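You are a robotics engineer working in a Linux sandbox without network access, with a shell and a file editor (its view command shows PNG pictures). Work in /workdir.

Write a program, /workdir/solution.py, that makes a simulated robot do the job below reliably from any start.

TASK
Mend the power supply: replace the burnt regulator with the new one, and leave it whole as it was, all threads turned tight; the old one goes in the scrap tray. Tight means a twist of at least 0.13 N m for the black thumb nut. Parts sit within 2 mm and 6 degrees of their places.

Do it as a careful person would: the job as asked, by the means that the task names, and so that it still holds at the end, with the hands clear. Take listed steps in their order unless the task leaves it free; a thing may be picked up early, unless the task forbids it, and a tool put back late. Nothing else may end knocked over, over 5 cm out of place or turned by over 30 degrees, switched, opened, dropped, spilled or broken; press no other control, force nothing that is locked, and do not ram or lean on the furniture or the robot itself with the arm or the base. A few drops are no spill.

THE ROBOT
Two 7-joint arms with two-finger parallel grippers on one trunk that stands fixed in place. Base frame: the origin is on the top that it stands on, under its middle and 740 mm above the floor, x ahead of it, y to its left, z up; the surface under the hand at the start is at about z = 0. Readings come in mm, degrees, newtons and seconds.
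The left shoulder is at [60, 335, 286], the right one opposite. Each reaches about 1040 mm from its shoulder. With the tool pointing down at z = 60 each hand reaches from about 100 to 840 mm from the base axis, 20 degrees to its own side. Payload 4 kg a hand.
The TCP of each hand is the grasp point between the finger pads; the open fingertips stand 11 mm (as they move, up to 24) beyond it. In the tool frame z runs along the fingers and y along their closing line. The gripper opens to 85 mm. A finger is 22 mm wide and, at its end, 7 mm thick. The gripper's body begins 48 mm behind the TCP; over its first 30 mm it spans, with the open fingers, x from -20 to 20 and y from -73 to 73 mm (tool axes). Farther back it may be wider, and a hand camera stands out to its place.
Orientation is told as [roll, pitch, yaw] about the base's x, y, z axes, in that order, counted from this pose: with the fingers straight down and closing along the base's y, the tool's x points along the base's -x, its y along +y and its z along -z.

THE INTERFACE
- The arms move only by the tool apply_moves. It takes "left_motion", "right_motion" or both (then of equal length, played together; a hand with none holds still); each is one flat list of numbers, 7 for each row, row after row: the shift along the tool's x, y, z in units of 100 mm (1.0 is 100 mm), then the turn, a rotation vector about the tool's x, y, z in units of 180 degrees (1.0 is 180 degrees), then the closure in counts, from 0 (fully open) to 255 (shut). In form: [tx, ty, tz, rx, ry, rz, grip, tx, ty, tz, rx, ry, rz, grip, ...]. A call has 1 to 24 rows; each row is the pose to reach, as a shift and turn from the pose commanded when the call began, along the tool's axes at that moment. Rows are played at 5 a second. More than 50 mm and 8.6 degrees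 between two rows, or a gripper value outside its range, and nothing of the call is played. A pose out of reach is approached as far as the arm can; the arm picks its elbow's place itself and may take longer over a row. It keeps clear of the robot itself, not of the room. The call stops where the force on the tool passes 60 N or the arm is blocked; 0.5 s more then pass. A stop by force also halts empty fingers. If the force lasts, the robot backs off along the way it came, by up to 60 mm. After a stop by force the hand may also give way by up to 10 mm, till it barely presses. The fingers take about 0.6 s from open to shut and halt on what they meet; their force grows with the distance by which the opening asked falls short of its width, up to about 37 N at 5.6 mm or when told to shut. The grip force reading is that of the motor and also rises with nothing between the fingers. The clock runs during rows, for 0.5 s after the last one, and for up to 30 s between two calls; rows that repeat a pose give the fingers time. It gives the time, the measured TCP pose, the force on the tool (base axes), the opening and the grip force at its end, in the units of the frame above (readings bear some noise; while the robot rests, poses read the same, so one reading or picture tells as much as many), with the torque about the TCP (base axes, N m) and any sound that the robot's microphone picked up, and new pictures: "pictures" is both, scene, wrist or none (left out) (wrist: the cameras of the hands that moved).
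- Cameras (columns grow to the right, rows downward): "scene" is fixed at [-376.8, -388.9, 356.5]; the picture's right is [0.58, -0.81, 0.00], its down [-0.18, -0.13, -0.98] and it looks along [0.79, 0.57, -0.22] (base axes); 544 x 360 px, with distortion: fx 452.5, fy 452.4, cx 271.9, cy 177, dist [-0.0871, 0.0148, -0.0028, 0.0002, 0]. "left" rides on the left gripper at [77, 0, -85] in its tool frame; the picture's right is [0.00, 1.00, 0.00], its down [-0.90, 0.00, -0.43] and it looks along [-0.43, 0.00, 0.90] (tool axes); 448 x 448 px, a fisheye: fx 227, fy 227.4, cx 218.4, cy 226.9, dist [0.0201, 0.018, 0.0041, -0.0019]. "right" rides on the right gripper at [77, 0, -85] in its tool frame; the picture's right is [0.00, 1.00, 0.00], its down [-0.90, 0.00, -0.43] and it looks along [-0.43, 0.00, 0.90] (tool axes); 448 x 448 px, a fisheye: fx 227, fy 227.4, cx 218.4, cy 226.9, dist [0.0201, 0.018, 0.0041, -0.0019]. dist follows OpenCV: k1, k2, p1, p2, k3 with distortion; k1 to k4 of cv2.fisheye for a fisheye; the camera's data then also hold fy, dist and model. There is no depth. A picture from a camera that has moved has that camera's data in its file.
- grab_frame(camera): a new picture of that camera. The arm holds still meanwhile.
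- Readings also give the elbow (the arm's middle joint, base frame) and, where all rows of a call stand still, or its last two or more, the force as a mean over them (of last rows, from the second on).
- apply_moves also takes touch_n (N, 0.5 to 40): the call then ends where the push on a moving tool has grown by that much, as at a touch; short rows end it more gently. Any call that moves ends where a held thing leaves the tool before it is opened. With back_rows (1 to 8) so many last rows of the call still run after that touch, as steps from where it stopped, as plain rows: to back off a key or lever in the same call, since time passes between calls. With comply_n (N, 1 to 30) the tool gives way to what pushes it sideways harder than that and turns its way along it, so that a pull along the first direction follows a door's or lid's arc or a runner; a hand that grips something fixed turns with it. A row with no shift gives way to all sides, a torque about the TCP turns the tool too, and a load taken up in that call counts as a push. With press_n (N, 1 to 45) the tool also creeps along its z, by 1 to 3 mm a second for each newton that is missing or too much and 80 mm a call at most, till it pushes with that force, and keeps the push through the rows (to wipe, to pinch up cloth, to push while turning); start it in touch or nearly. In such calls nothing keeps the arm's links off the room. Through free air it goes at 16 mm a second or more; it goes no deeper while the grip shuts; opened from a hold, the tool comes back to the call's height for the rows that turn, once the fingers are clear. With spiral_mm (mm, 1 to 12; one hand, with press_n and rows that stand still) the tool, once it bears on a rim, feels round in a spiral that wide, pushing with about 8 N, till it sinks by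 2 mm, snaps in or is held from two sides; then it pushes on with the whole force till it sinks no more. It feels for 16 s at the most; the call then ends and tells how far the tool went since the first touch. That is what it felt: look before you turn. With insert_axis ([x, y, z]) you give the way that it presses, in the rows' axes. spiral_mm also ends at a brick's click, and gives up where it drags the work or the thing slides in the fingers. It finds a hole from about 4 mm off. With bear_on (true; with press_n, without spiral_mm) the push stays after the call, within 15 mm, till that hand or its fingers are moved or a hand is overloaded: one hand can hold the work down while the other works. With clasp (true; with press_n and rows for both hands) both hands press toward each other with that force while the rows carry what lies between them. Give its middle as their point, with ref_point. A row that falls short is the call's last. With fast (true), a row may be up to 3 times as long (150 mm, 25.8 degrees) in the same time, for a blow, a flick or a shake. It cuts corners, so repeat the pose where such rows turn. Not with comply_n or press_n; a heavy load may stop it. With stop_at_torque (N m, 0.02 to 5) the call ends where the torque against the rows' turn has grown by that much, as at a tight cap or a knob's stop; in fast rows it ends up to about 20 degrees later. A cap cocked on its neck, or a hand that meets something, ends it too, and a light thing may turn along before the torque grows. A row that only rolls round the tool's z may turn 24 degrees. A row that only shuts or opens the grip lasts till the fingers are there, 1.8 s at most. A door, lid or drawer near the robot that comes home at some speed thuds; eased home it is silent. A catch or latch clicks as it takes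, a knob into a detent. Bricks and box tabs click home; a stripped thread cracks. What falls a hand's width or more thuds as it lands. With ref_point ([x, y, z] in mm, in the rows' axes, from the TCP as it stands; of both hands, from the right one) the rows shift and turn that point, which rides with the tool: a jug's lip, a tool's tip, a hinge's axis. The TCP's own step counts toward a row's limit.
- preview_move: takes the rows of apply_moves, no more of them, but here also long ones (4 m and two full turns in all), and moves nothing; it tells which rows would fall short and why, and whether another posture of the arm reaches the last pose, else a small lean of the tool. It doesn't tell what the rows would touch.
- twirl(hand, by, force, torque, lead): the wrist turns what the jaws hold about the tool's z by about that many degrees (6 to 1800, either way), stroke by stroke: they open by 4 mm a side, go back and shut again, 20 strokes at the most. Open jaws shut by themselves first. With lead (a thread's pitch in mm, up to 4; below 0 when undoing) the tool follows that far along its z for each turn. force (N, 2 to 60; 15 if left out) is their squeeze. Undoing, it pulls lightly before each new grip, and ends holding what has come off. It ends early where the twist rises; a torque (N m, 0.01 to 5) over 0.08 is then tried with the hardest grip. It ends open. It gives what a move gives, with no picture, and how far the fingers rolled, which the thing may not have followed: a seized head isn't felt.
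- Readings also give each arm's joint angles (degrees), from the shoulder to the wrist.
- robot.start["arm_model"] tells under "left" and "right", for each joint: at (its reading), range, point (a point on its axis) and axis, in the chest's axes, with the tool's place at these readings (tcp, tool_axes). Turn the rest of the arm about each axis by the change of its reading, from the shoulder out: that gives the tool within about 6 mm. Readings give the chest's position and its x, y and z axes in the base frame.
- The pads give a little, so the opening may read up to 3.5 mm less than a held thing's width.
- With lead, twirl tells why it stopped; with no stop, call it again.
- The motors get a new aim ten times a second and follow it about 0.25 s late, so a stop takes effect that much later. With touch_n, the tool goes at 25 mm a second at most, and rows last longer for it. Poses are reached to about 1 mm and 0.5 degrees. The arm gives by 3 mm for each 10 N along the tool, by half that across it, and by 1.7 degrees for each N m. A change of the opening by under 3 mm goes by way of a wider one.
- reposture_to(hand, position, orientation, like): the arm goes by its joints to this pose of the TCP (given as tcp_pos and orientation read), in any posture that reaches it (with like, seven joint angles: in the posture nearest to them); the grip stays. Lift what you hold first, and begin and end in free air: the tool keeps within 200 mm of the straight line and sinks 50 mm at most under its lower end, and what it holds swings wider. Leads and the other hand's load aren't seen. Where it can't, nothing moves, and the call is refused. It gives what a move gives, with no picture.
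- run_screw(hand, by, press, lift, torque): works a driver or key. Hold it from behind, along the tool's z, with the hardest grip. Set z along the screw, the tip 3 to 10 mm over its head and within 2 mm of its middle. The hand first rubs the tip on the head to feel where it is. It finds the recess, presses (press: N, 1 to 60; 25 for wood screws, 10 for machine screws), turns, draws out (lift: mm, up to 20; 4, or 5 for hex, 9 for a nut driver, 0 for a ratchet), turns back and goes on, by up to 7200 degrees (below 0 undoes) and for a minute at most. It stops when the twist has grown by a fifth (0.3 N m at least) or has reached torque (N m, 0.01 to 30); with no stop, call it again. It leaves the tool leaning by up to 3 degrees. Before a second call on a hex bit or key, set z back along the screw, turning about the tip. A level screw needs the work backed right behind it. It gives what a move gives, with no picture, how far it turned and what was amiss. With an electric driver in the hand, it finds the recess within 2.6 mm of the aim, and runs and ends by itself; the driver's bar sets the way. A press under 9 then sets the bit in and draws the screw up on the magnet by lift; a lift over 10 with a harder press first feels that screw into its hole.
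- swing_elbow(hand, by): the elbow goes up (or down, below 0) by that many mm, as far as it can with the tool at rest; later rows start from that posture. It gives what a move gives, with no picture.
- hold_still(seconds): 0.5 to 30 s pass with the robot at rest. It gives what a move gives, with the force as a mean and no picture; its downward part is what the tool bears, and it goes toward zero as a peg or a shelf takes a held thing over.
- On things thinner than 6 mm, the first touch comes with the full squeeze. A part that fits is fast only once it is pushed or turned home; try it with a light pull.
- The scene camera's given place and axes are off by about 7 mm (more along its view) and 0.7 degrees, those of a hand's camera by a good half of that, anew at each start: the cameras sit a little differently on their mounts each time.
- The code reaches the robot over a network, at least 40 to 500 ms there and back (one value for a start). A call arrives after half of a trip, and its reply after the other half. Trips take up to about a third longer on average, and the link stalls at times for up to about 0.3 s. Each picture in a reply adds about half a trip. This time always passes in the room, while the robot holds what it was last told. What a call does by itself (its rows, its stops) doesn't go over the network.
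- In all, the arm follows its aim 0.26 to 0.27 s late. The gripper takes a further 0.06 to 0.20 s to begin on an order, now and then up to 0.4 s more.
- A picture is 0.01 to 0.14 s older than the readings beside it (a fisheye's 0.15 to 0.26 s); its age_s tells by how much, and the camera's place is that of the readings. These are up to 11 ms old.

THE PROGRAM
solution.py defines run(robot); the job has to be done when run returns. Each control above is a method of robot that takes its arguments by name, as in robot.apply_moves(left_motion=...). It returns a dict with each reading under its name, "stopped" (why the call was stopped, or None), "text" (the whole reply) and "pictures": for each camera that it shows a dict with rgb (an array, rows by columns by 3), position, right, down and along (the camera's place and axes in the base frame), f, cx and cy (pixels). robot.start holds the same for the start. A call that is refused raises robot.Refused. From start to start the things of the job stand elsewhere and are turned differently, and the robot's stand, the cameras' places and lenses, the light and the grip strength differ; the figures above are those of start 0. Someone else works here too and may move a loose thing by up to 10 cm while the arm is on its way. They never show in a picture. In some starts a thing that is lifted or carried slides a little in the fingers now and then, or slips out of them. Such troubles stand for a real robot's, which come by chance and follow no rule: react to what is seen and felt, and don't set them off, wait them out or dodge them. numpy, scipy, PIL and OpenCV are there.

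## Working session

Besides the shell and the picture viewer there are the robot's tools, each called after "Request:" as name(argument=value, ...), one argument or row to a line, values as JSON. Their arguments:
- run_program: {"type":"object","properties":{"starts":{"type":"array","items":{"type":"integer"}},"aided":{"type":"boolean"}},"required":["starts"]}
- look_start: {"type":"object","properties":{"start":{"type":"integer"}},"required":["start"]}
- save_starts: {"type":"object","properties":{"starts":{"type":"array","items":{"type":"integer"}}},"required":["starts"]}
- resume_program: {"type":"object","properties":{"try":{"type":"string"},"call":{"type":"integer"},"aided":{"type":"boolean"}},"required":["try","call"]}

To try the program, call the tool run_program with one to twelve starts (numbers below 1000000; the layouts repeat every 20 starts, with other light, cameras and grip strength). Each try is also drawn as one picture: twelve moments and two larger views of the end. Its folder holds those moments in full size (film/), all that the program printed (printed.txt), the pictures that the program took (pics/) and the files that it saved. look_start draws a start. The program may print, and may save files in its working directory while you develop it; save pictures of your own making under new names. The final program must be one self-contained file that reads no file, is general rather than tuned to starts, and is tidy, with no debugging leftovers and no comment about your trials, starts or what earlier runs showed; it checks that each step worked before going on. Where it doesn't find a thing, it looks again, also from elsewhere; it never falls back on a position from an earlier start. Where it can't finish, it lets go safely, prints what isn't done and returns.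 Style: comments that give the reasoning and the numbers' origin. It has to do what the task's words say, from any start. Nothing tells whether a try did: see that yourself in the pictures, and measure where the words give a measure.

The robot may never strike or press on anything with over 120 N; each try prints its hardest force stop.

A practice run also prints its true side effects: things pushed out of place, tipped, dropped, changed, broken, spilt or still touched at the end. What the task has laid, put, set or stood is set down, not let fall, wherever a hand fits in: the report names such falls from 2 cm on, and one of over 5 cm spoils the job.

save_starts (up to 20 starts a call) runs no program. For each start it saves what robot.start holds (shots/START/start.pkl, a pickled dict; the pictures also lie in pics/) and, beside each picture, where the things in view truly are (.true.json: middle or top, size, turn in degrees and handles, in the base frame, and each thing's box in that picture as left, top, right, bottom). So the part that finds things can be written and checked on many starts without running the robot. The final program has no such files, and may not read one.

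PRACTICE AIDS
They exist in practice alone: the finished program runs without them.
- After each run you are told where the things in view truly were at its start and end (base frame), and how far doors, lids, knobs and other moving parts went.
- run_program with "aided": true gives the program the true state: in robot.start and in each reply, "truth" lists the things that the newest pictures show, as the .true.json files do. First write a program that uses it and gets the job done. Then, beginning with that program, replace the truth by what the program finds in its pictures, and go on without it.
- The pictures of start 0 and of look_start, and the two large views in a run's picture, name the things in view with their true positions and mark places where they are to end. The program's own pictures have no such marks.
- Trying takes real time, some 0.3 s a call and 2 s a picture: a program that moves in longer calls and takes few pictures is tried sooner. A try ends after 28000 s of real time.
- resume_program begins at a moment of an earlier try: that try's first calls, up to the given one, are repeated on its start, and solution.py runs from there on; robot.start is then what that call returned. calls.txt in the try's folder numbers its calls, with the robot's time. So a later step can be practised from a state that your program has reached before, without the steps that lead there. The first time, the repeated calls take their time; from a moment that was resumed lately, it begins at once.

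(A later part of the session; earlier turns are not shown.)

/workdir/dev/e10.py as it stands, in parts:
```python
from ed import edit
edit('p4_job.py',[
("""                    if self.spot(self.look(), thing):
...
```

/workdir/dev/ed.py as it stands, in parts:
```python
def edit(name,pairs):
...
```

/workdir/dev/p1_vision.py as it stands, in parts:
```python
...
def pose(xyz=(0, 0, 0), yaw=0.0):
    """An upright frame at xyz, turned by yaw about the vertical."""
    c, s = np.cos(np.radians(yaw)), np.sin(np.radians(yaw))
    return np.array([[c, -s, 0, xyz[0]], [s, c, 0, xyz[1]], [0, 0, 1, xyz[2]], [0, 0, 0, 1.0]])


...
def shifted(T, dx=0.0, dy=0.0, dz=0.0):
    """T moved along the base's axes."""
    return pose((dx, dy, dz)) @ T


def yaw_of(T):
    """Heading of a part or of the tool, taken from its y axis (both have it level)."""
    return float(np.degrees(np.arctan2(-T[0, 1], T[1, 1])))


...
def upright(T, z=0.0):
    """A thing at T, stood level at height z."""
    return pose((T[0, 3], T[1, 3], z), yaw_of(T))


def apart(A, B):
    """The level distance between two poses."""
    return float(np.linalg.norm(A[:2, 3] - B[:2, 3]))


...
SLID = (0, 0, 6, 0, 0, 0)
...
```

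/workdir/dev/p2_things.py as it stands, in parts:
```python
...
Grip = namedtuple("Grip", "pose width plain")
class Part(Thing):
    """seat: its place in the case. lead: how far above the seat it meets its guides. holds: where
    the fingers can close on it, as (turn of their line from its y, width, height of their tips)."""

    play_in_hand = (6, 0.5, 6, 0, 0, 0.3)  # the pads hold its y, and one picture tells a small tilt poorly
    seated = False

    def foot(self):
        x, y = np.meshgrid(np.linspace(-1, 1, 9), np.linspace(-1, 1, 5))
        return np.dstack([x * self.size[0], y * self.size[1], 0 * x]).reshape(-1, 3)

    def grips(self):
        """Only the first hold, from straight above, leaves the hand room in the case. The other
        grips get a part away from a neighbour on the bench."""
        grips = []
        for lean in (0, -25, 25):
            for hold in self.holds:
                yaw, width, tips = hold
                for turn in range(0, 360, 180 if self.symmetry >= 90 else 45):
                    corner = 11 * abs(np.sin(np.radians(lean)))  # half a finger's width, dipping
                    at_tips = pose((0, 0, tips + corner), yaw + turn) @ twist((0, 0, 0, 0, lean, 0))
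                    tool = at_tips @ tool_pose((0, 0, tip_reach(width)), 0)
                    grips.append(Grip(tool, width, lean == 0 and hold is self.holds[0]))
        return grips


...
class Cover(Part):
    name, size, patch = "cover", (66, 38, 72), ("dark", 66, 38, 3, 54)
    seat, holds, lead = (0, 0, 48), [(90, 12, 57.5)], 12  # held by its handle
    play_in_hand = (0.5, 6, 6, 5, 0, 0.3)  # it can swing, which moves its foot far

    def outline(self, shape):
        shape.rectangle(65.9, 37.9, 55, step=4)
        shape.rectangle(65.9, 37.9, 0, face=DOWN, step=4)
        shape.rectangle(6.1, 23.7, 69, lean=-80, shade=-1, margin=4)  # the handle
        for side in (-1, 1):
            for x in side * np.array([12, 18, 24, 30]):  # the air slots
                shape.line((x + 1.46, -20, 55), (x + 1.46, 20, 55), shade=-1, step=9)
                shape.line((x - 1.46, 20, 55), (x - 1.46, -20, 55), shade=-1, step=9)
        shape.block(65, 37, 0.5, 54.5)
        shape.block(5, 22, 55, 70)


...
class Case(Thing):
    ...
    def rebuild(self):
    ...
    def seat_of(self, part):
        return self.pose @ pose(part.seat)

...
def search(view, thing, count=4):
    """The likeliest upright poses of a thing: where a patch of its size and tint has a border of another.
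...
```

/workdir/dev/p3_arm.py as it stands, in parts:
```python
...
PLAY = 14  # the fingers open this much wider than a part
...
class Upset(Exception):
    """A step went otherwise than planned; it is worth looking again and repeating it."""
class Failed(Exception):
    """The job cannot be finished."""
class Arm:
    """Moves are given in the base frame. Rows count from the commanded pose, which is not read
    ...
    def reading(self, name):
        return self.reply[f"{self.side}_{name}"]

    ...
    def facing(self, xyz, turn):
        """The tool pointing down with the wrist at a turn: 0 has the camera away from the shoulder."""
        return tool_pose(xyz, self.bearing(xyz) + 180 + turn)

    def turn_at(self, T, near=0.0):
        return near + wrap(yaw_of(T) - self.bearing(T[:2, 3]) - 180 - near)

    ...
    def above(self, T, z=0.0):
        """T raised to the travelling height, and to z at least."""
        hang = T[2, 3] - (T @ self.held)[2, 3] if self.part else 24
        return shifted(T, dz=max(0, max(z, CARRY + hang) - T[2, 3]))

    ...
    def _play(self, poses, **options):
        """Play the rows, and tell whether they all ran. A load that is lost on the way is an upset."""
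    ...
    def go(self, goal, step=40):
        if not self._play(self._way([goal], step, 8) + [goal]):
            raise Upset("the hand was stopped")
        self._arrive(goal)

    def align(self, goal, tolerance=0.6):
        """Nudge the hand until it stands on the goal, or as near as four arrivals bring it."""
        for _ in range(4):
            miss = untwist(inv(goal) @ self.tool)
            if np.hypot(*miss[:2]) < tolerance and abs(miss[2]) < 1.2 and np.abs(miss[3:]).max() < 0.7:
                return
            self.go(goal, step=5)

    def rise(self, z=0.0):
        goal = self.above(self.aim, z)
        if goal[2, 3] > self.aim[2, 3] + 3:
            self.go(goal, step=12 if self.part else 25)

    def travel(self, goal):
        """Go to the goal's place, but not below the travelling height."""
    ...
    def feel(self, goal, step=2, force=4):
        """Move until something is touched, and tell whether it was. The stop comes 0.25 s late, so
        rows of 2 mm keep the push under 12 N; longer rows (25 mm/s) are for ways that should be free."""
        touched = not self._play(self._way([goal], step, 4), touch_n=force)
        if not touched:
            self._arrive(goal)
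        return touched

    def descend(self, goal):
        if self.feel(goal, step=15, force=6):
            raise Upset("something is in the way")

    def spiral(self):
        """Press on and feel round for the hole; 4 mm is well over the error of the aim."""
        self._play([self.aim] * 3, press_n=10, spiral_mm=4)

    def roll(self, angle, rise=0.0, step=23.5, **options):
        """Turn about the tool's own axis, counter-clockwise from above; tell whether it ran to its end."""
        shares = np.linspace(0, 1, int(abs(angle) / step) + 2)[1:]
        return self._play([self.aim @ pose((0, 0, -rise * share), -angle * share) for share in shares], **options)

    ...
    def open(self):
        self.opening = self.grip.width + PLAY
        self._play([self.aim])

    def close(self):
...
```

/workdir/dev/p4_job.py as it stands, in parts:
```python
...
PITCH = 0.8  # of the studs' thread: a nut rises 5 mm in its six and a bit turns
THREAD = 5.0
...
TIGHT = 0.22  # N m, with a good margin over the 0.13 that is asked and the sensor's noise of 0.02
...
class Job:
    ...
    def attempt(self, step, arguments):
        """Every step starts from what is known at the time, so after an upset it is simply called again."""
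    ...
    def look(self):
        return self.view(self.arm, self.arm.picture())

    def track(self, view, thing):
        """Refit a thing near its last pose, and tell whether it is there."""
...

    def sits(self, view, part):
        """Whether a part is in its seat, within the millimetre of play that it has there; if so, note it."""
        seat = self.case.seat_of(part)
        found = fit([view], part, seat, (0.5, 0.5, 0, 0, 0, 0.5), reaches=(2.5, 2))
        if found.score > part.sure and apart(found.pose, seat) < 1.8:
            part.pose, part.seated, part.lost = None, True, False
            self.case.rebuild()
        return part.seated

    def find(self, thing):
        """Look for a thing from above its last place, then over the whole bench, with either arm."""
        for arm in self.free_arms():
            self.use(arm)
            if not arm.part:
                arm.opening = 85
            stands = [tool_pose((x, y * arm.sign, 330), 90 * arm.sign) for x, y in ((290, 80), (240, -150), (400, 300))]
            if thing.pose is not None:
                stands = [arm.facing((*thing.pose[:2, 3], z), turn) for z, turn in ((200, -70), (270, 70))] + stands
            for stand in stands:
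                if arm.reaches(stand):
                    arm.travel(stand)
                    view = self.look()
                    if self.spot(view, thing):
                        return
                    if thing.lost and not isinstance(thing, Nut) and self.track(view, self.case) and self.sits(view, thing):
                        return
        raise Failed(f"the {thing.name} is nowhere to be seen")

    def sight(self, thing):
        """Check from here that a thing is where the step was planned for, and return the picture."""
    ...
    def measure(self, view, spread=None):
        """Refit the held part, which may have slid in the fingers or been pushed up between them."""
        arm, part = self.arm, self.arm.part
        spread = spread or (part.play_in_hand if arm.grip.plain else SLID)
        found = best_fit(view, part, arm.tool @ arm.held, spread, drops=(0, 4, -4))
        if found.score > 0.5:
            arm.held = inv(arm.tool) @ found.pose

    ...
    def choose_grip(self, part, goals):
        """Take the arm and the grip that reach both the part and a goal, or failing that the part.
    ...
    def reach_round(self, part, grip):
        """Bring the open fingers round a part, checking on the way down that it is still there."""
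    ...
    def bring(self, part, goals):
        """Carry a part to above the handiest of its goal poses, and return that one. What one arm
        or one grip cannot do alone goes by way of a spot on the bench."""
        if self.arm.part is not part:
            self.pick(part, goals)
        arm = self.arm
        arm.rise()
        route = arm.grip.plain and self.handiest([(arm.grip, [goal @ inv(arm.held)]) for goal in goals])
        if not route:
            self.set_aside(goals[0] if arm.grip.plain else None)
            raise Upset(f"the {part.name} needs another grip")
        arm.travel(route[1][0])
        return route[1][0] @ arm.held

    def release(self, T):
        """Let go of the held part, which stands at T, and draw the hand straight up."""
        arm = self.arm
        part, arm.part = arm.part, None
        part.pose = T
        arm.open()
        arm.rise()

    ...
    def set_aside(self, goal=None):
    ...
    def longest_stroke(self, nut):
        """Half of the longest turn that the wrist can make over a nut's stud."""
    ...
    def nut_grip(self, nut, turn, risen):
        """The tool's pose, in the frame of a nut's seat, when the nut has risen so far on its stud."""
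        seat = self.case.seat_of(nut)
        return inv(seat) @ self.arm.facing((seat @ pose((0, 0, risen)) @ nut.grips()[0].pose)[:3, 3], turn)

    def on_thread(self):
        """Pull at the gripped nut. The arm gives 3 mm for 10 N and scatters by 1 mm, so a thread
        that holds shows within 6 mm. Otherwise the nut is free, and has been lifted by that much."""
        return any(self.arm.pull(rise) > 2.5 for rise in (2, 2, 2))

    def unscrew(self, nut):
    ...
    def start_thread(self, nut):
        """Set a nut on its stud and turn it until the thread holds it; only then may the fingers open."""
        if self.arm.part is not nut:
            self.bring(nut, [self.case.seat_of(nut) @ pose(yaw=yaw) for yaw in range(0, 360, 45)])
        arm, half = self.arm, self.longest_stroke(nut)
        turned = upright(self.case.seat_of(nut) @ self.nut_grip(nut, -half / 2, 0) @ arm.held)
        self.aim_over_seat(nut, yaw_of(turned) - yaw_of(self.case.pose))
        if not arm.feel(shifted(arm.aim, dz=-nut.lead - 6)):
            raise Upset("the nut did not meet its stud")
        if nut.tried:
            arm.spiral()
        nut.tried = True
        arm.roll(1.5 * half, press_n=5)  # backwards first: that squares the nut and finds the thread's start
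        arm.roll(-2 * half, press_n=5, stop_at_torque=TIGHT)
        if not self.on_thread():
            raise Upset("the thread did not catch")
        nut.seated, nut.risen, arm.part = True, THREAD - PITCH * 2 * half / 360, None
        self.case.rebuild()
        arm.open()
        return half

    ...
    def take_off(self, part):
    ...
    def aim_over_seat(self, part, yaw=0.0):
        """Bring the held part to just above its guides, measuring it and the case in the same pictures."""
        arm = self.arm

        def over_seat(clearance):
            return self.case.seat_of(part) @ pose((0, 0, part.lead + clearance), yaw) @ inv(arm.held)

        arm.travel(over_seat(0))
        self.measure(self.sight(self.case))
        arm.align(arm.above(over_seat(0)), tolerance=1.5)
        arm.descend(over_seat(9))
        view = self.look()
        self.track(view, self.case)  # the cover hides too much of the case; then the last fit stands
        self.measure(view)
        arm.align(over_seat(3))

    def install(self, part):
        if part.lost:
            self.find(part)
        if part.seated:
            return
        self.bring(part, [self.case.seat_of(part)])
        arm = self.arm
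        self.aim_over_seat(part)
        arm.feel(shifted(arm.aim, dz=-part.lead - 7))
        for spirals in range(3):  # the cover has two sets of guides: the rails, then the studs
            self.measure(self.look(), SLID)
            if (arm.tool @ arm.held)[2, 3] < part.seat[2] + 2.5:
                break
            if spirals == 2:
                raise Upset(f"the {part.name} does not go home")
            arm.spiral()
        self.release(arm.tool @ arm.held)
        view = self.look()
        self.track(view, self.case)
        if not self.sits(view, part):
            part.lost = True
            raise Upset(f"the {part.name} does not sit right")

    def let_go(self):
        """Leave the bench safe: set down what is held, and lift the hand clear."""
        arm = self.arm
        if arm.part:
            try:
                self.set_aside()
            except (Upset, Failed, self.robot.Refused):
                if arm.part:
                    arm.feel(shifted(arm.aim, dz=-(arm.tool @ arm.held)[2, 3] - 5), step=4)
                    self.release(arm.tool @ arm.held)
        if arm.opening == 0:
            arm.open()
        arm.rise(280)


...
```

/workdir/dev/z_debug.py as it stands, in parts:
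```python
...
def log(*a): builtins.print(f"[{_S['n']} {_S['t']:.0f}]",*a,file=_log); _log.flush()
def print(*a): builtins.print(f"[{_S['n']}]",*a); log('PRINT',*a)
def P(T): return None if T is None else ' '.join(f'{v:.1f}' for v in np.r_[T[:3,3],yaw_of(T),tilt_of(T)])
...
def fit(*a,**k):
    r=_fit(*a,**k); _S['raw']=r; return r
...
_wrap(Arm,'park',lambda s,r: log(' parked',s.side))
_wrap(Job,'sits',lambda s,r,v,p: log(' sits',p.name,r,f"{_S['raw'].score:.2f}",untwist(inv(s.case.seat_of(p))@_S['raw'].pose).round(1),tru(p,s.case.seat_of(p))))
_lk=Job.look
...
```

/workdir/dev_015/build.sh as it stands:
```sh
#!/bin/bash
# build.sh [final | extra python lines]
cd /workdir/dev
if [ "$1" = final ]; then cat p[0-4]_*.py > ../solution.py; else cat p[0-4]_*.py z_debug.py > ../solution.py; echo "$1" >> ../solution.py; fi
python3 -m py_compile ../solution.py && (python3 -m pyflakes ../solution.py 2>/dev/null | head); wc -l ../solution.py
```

View /workdir/pics/a.png

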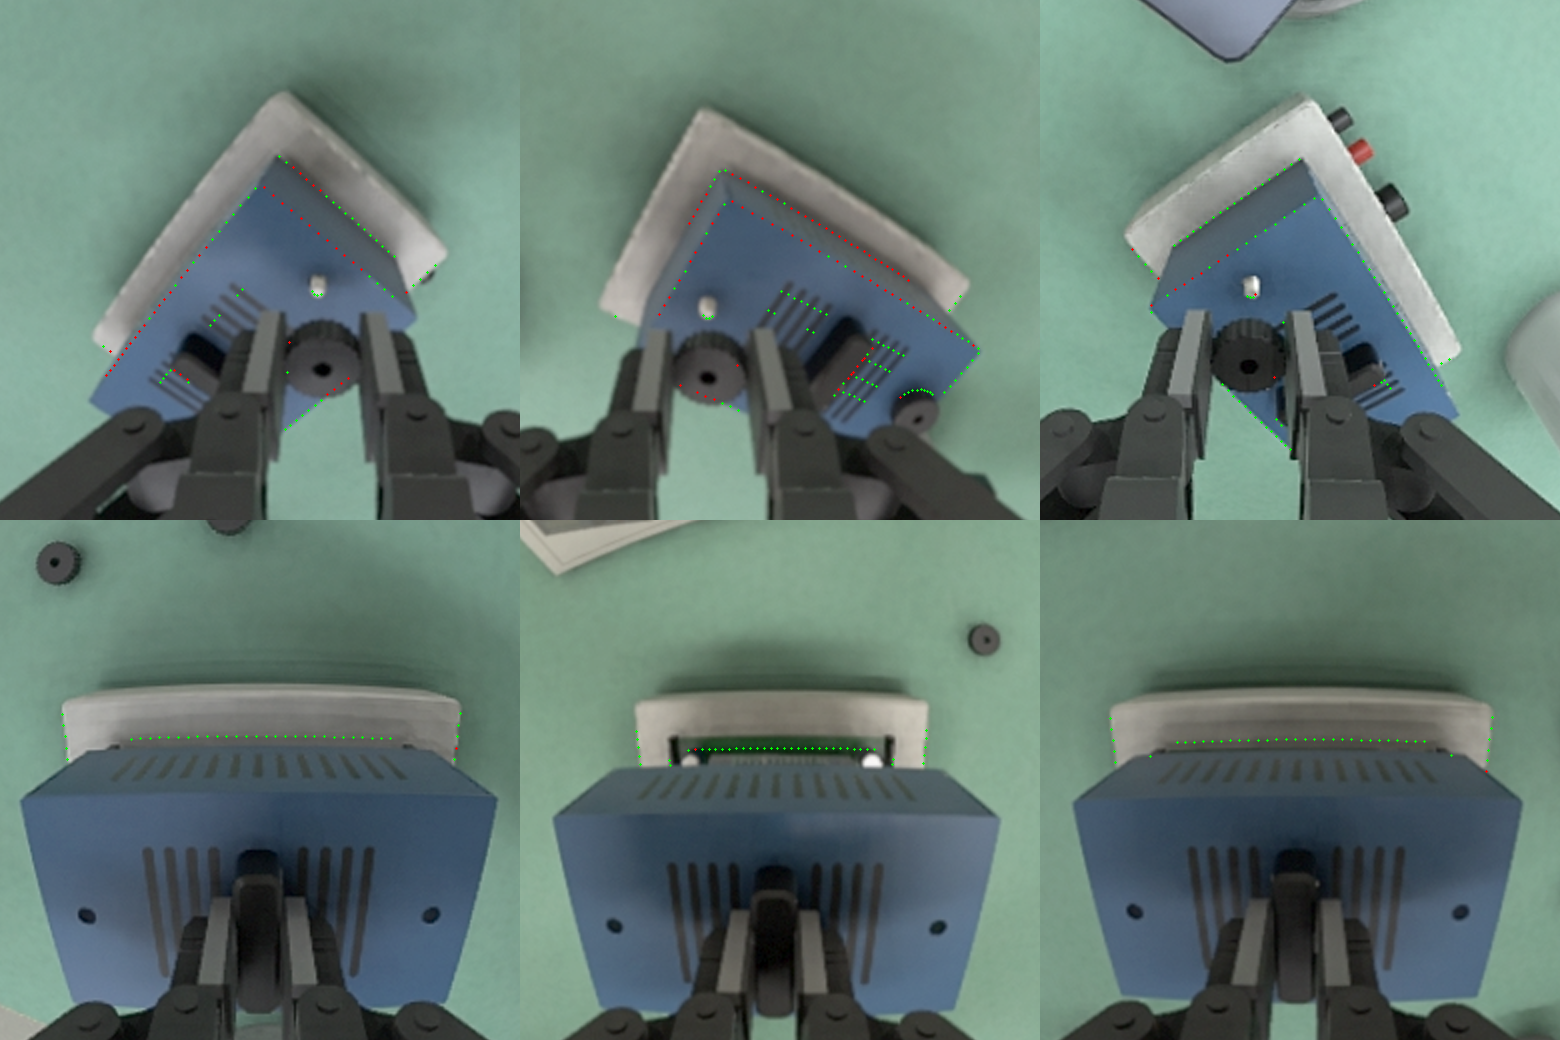

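```bash
cd /workdir/runs; python3 - <<'EOF'
import re,glob,numpy as np
for f in sorted(glob.glob('01[568]_*/log.txt')):
    L=open(f).read().split('\n')
    for i,l in enumerate(L):
        m=re.search(r'hold (\w+) nut (\w+) (\S+) (\S+) (\S+) (\S+) (\S+) turn.*gap (\S+) F (.*)',l)
        if m and float(m[5])<50:
            t=re.search(r'True \S+ (\S+) (\S+)',L[i-1]); yaw=np.radians(float(m[6]))
            d=np.array([float(m[3])-float(t[1]),float(m[4])-float(t[2])]); dy=d@[-np.sin(yaw),np.cos(yaw)]; dx=d@[np.cos(yaw),np.sin(yaw)]
            nx=next((x for x in L[i:] if 'measure' in x),'')
            print(f[:11],m[2],f'dx {dx:.1f} dy {dy:.1f} z {m[5]} gap {m[8]}',m[9],nx.split()[-1])
EOF
```

```text
015_start1/ right dx -0.1 dy -0.4 z 26.2 gap 22.1 [-0.2, -1.2, 1.0] t1
015_start1/ right dx 0.3 dy 0.1 z 26.9 gap 22.4 [0.7, -0.5, 0.4] t4
015_start2/ right dx 0.2 dy -0.2 z 26.2 gap 22.3 [-1.2, -0.5, -0.2] t6
015_start2/ right dx -0.5 dy 0.0 z 26.4 gap 23.3 [-0.3, -0.2, 0.3] t13
016_start0/ right dx 0.1 dy 0.5 z 26.1 gap 23.0 [0.2, 0.8, 0.6] t7
016_start0/ right dx 0.2 dy 0.1 z 26.5 gap 22.7 [0.1, 0.6, -1.0] t10
016_start10 right dx 0.1 dy -0.3 z 26.8 gap 22.1 [-0.7, 0.1, -0.6] t1
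016_start10 right dx -0.0 dy -0.5 z 26.6 gap 21.9 [-0.5, 0.3, -0.8] t0
016_start15 left dx -0.4 dy 0.2 z 26.7 gap 21.7 [-0.7, 0.0, -0.3] t0
016_start15 left dx -0.2 dy -0.5 z 25.7 gap 21.9 [-0.5, -0.3, 1.0] t1
016_start18 left dx -0.3 dy -0.4 z 26.8 gap 21.8 [0.5, 0.4, -0.9] t1
016_start18 left dx 0.2 dy 0.1 z 27.2 gap 21.6 [-0.5, 0.2, -0.9] t1
016_start3/ right dx -0.5 dy -0.3 z 26.3 gap 22.5 [0.7, 0.2, 0.2] t5
016_start3/ right dx 0.3 dy 0.4 z 26.7 gap 22.0 [-0.2, -0.6, 0.3] t1
016_start5/ left dx 0.4 dy 0.6 z 25.7 gap 21.9 [-0.7, 0.2, 0.1] t2
016_start5/ left dx 0.9 dy -0.3 z 26.5 gap 23.0 [0.4, 0.6, -0.3] t6
016_start9/ right dx -0.1 dy 0.6 z 26.0 gap 22.8 [0.2, -0.1, -0.3] t10
016_start9/ right dx -0.3 dy -0.4 z 26.3 gap 21.7 [0.1, -0.2, -0.4] t2
018_start42 right dx 0.1 dy 0.0 z 26.1 gap 21.7 [0.3, 0.5, 0.6] t1
018_start42 right dx 0.1 dy 0.2 z 27.3 gap 22.5 [-0.1, 0.1, -0.1] t5
018_start45 left dx -0.4 dy -0.4 z 26.8 gap 22.1 [-0.1, 0.4, -0.2] t2
018_start45 left dx 0.2 dy -0.5 z 26.3 gap 21.9 [0.1, 0.1, 0.1] t3
018_start46 right dx -0.4 dy -0.7 z 26.6 gap 22.0 [0.1, 0.0, -0.3] t1
018_start46 right dx 0.0 dy 0.6 z 26.9 gap 22.7 [0.1, -0.3, -0.9] t6
018_start47 left dx 0.1 dy 0.2 z 26.3 gap 22.2 [0.2, 0.5, 0.1] t3
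018_start47 left dx -0.3 dy 0.2 z 26.0 gap 22.0 [0.0, 2.1, 0.1] t3
018_start49 right dx 0.0 dy 0.5 z 26.3 gap 21.8 [0.4, 0.6, 1.1] t3
018_start49 right dx -0.4 dy 0.2 z 26.5 gap 21.4 [0.0, -0.7, -0.3] t1
018_start50 left dx -2.2 dy 1.5 z 26.6 gap 22.0 [0.0, -0.7, -0.1] t1
018_start50 right dx -0.2 dy 0.2 z 26.7 gap 22.9 [0.5, 0.3, -0.4] t8
```

```bash
cd /workdir/dev; cat > e11.py <<'EOF'
from ed import edit
edit('p2_things.py',[
("""    seated = False

    def foot""","""    seated = False
    stand_off = 0  # held, it hides what lies below it from the camera unless the hand stands so far back

    def foot"""),
("""    play_in_hand = (0.5, 6, 6, 5, 0, 0.3)  # it can swing, which moves its foot far
""","""    play_in_hand = (0.5, 6, 6, 5, 0, 0.3)  # it can swing, which moves its foot far
    stand_off = 70
"""),
])
edit('p3_arm.py',[
("""    def spiral(self):
        \"\"\"Press on and feel round for the hole; 4 mm is well over the error of the aim.\"\"\"
        self._play([self.aim] * 3, press_n=10, spiral_mm=4)
""","""    def press(self, feel_round):
        \"\"\"Press on, and if need be feel round for the hole; 4 mm is well over the error of the aim.\"\"\"
        self._play([self.aim] * 5, press_n=10, **({"spiral_mm": 4} if feel_round else {}))
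"""),
("""        self.opening = self.grip.width + PLAY
        self._play([self.aim])
""","""        \"\"\"The freed hand springs to its commanded pose, which pressing may have shifted.\"\"\"
        self.opening = self.grip.width + PLAY
        self._play([self.aim])
        self.aim = self.tool
"""),
("""    def turn_at(self""","""    def watching(self, T):
        \"\"\"The pose from which the camera sees, past the hand's load, what lies under T.\"\"\"
        return T @ pose((-self.part.stand_off if self.part else 0, 0, 0))

    def turn_at(self"""),
])
edit('p4_job.py',[
(("    def sits(self","    def find(self"),'''    def sits(self, views, part):
        """Whether a part is in its seat, within the millimetre of play that it has there; if so, note it.
        The case is fitted with the part in it, because a part can hide most of the case."""
        part.seated = True
        self.case.rebuild()
        case = fit(views, self.case, self.case.pose, reaches=(4, 2.5)).pose
        found = fit(views, part, case @ pose(part.seat), (0.5, 0.5, 0, 0, 0, 0.5), reaches=(2.5, 2))
        part.seated = found.score > part.sure and apart(found.pose, case @ pose(part.seat)) < 1.8
        if part.seated:
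            self.case.pose, part.pose, part.lost = case, None, False
        self.case.rebuild()
        return part.seated

'''),
("""                stands = [arm.facing((*thing.pose[:2, 3], z), turn) for z, turn in ((200, -70), (270, 70))] + stands
""","""                stands = [arm.watching(arm.facing((*thing.pose[:2, 3], z), turn)) for z, turn in ((220, -70), (270, 70))] + stands
"""),
("not isinstance(thing, Nut) and self.track(view, self.case) and self.sits(view, thing)","not isinstance(thing, Nut) and self.sits([view], thing)"),
("            arm.spiral()\n        nut.tried","            arm.press(feel_round=True)\n        nut.tried"),
("""        arm.travel(over_seat(0))
        self.measure(self.sight(self.case))
        arm.align(arm.above(over_seat(0)), tolerance=1.5)
        arm.descend(over_seat(9))
        view = self.look()
        self.track(view, self.case)  # the cover hides too much of the case; then the last fit stands
        self.measure(view)
""","""        arm.travel(arm.watching(over_seat(0)))
        self.measure(self.sight(self.case))
        arm.align(arm.above(over_seat(0)), tolerance=1.5)
        arm.descend(over_seat(9))
        view = self.look()
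        if not part.stand_off:
            self.track(view, self.case)
        self.measure(view)
"""),
(("        for spirals in range(3)","    def let_go"),'''        for pushes in range(4):  # a plain push, then a spiral for each of the cover's two sets of guides
            self.measure(self.look(), SLID)
            if (arm.tool @ arm.held)[2, 3] < part.seat[2] + min(part.lead / 2, 4):
                break
            if pushes == 3:
                raise Upset(f"the {part.name} does not go home")
            arm.press(feel_round=pushes > 0)
        part.lost = True  # until it has been seen to sit
        self.release(arm.tool @ arm.held)
        if not self.sits([self.look()], part):
            raise Upset(f"the {part.name} does not sit right")

'''),
("        arm.travel(route[1][0])\n","        arm.travel(arm.watching(route[1][0]))\n"),
])
edit('z_debug.py',[("log(' sits',p.name,r,","log(' sits',p.name,r,P(s.case.pose),")])
edit('p3_arm.py',[("        self.go(goal, step=5)\n","        self.go(goal, step=5 if np.linalg.norm(miss[:3]) < 15 else 30)\n")])
EOF
python3 e11.py; cat > x_nut.py <<'EOF'
def tn(job):
    job.robot.grab_frame(camera=job.arm.side); a=job.arm
    c=[t for t in _S['truth'] if 'nut' in t['name'] and 'centre' in t]
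    if not c: return dict(tilt=-1,centre=[0,0,0],yaw=0,foot_top_z=[0,0])
    return min(c,key=lambda t:np.hypot(*(a.tool[:2,3]-t['centre'][:2])))
def staged(a,stages):
    for o in stages: a.opening=o; a._play([a.aim])
def nut_exp(job,nut):
    if _S.get('nx'): raise Failed('upset in experiment')
    _S['nx']=1
    nut=job.nuts[0]; a=job.arm; _close=Arm.close
    rng=np.random.default_rng(int(abs(job.robot.start['right_tcp_pos'][0]*1000+job.robot.start['left_tcp_pos'][1]*77)))
    g=job.choose_grip(nut,[]); a=job.arm; job.reach_round(nut,g); a.align(nut.pose@g.pose)
    for k in range(12):
        v=k%3; staged(a,([],[25],[25,20])[v]); a.close(); t=tn(job); log('CLOSE',v,t['tilt'],a.gap); a.open(); a.align(nut.pose@g.pose)
    a.rise()
    for k in range(10):
        tilted,back=((1,1),(0,0),(1,1),(1,0),(0,1))[k%5]
        def close(s):
            for i in range(8):
                _close(s); t=tn(job)
                if (t['tilt']>=6 if tilted else t['tilt']<=2) or i==7: break
                s.open(); s.roll(rng.uniform(-8,8))
            _S['tilt']=t['tilt']
        Arm.close=close
        try: job.bring(nut,[job.case.seat_of(nut)@pose(yaw=y) for y in range(0,360,45)])
        except Upset as u: log('upset',u); Arm.close=_close; continue
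        Arm.close=_close; a=job.arm
        try:
            half=job.longest_stroke(nut)
            turned=upright(job.case.seat_of(nut)@job.nut_grip(nut,-half/2 if back else half,0)@a.held)
            job.aim_over_seat(nut,yaw_of(turned)-yaw_of(job.case.pose)); a.feel(shifted(a.aim,dz=-nut.lead-6)); t0=tn(job); z0=a.tool[2,3]
            if back: a.roll(1.5*half,press_n=5); t1=tn(job); f1=a.reading('ft_force')
            else: t1=t0; f1=None
            a.roll(-2*half,press_n=5,stop_at_torque=TIGHT); t2=tn(job); f2=a.reading('ft_force'); T2=a.reading('torque'); z2=a.tool[2,3]
            ok=job.on_thread()
            log('THREAD tilted',tilted,'back',back,'ok',ok,'tilts',t0['tilt'],t1['tilt'],t2['tilt'],'z',t0['centre'][2],t1['centre'][2],t2['centre'][2],'dz',round(z2-z0,1),f1,f2,T2)
            if ok:
                nut.seated,nut.risen,a.part=True,THREAD-PITCH*2*half/360,None; job.case.rebuild(); a.open(); job.unscrew(nut)
            job.set_aside()
        except Upset as u:
            log('upset',u)
            if 'passed' in (a.reply['stopped'] or ''): raise Failed('boom')
            job.take_off(nut)
    job.attempt(job.fasten,(nut,))
    job.reach_round(nut,Grip(job.nut_grip(nut,0,0),22,True)); a.close(); out=[]
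    for k in range(14):
        a._play([a.aim@pose(yaw=-2)]*2); out.append((round(yaw_of(a.tool),1),a.reading('torque')[2]))
    log('UNDO',out); out=[]
    for k in range(20):
        a._play([a.aim@pose(yaw=2)]*2); out.append((round(yaw_of(a.tool),1),a.reading('torque')[2]))
        if abs(out[-1][1])>0.3: break
    log('REDO',out); a.open()
HOOK={2:nut_exp}; LAST=2
EOF
./build.sh "$(cat x_nut.py)"
```

```text
1565 ../solution.py
```

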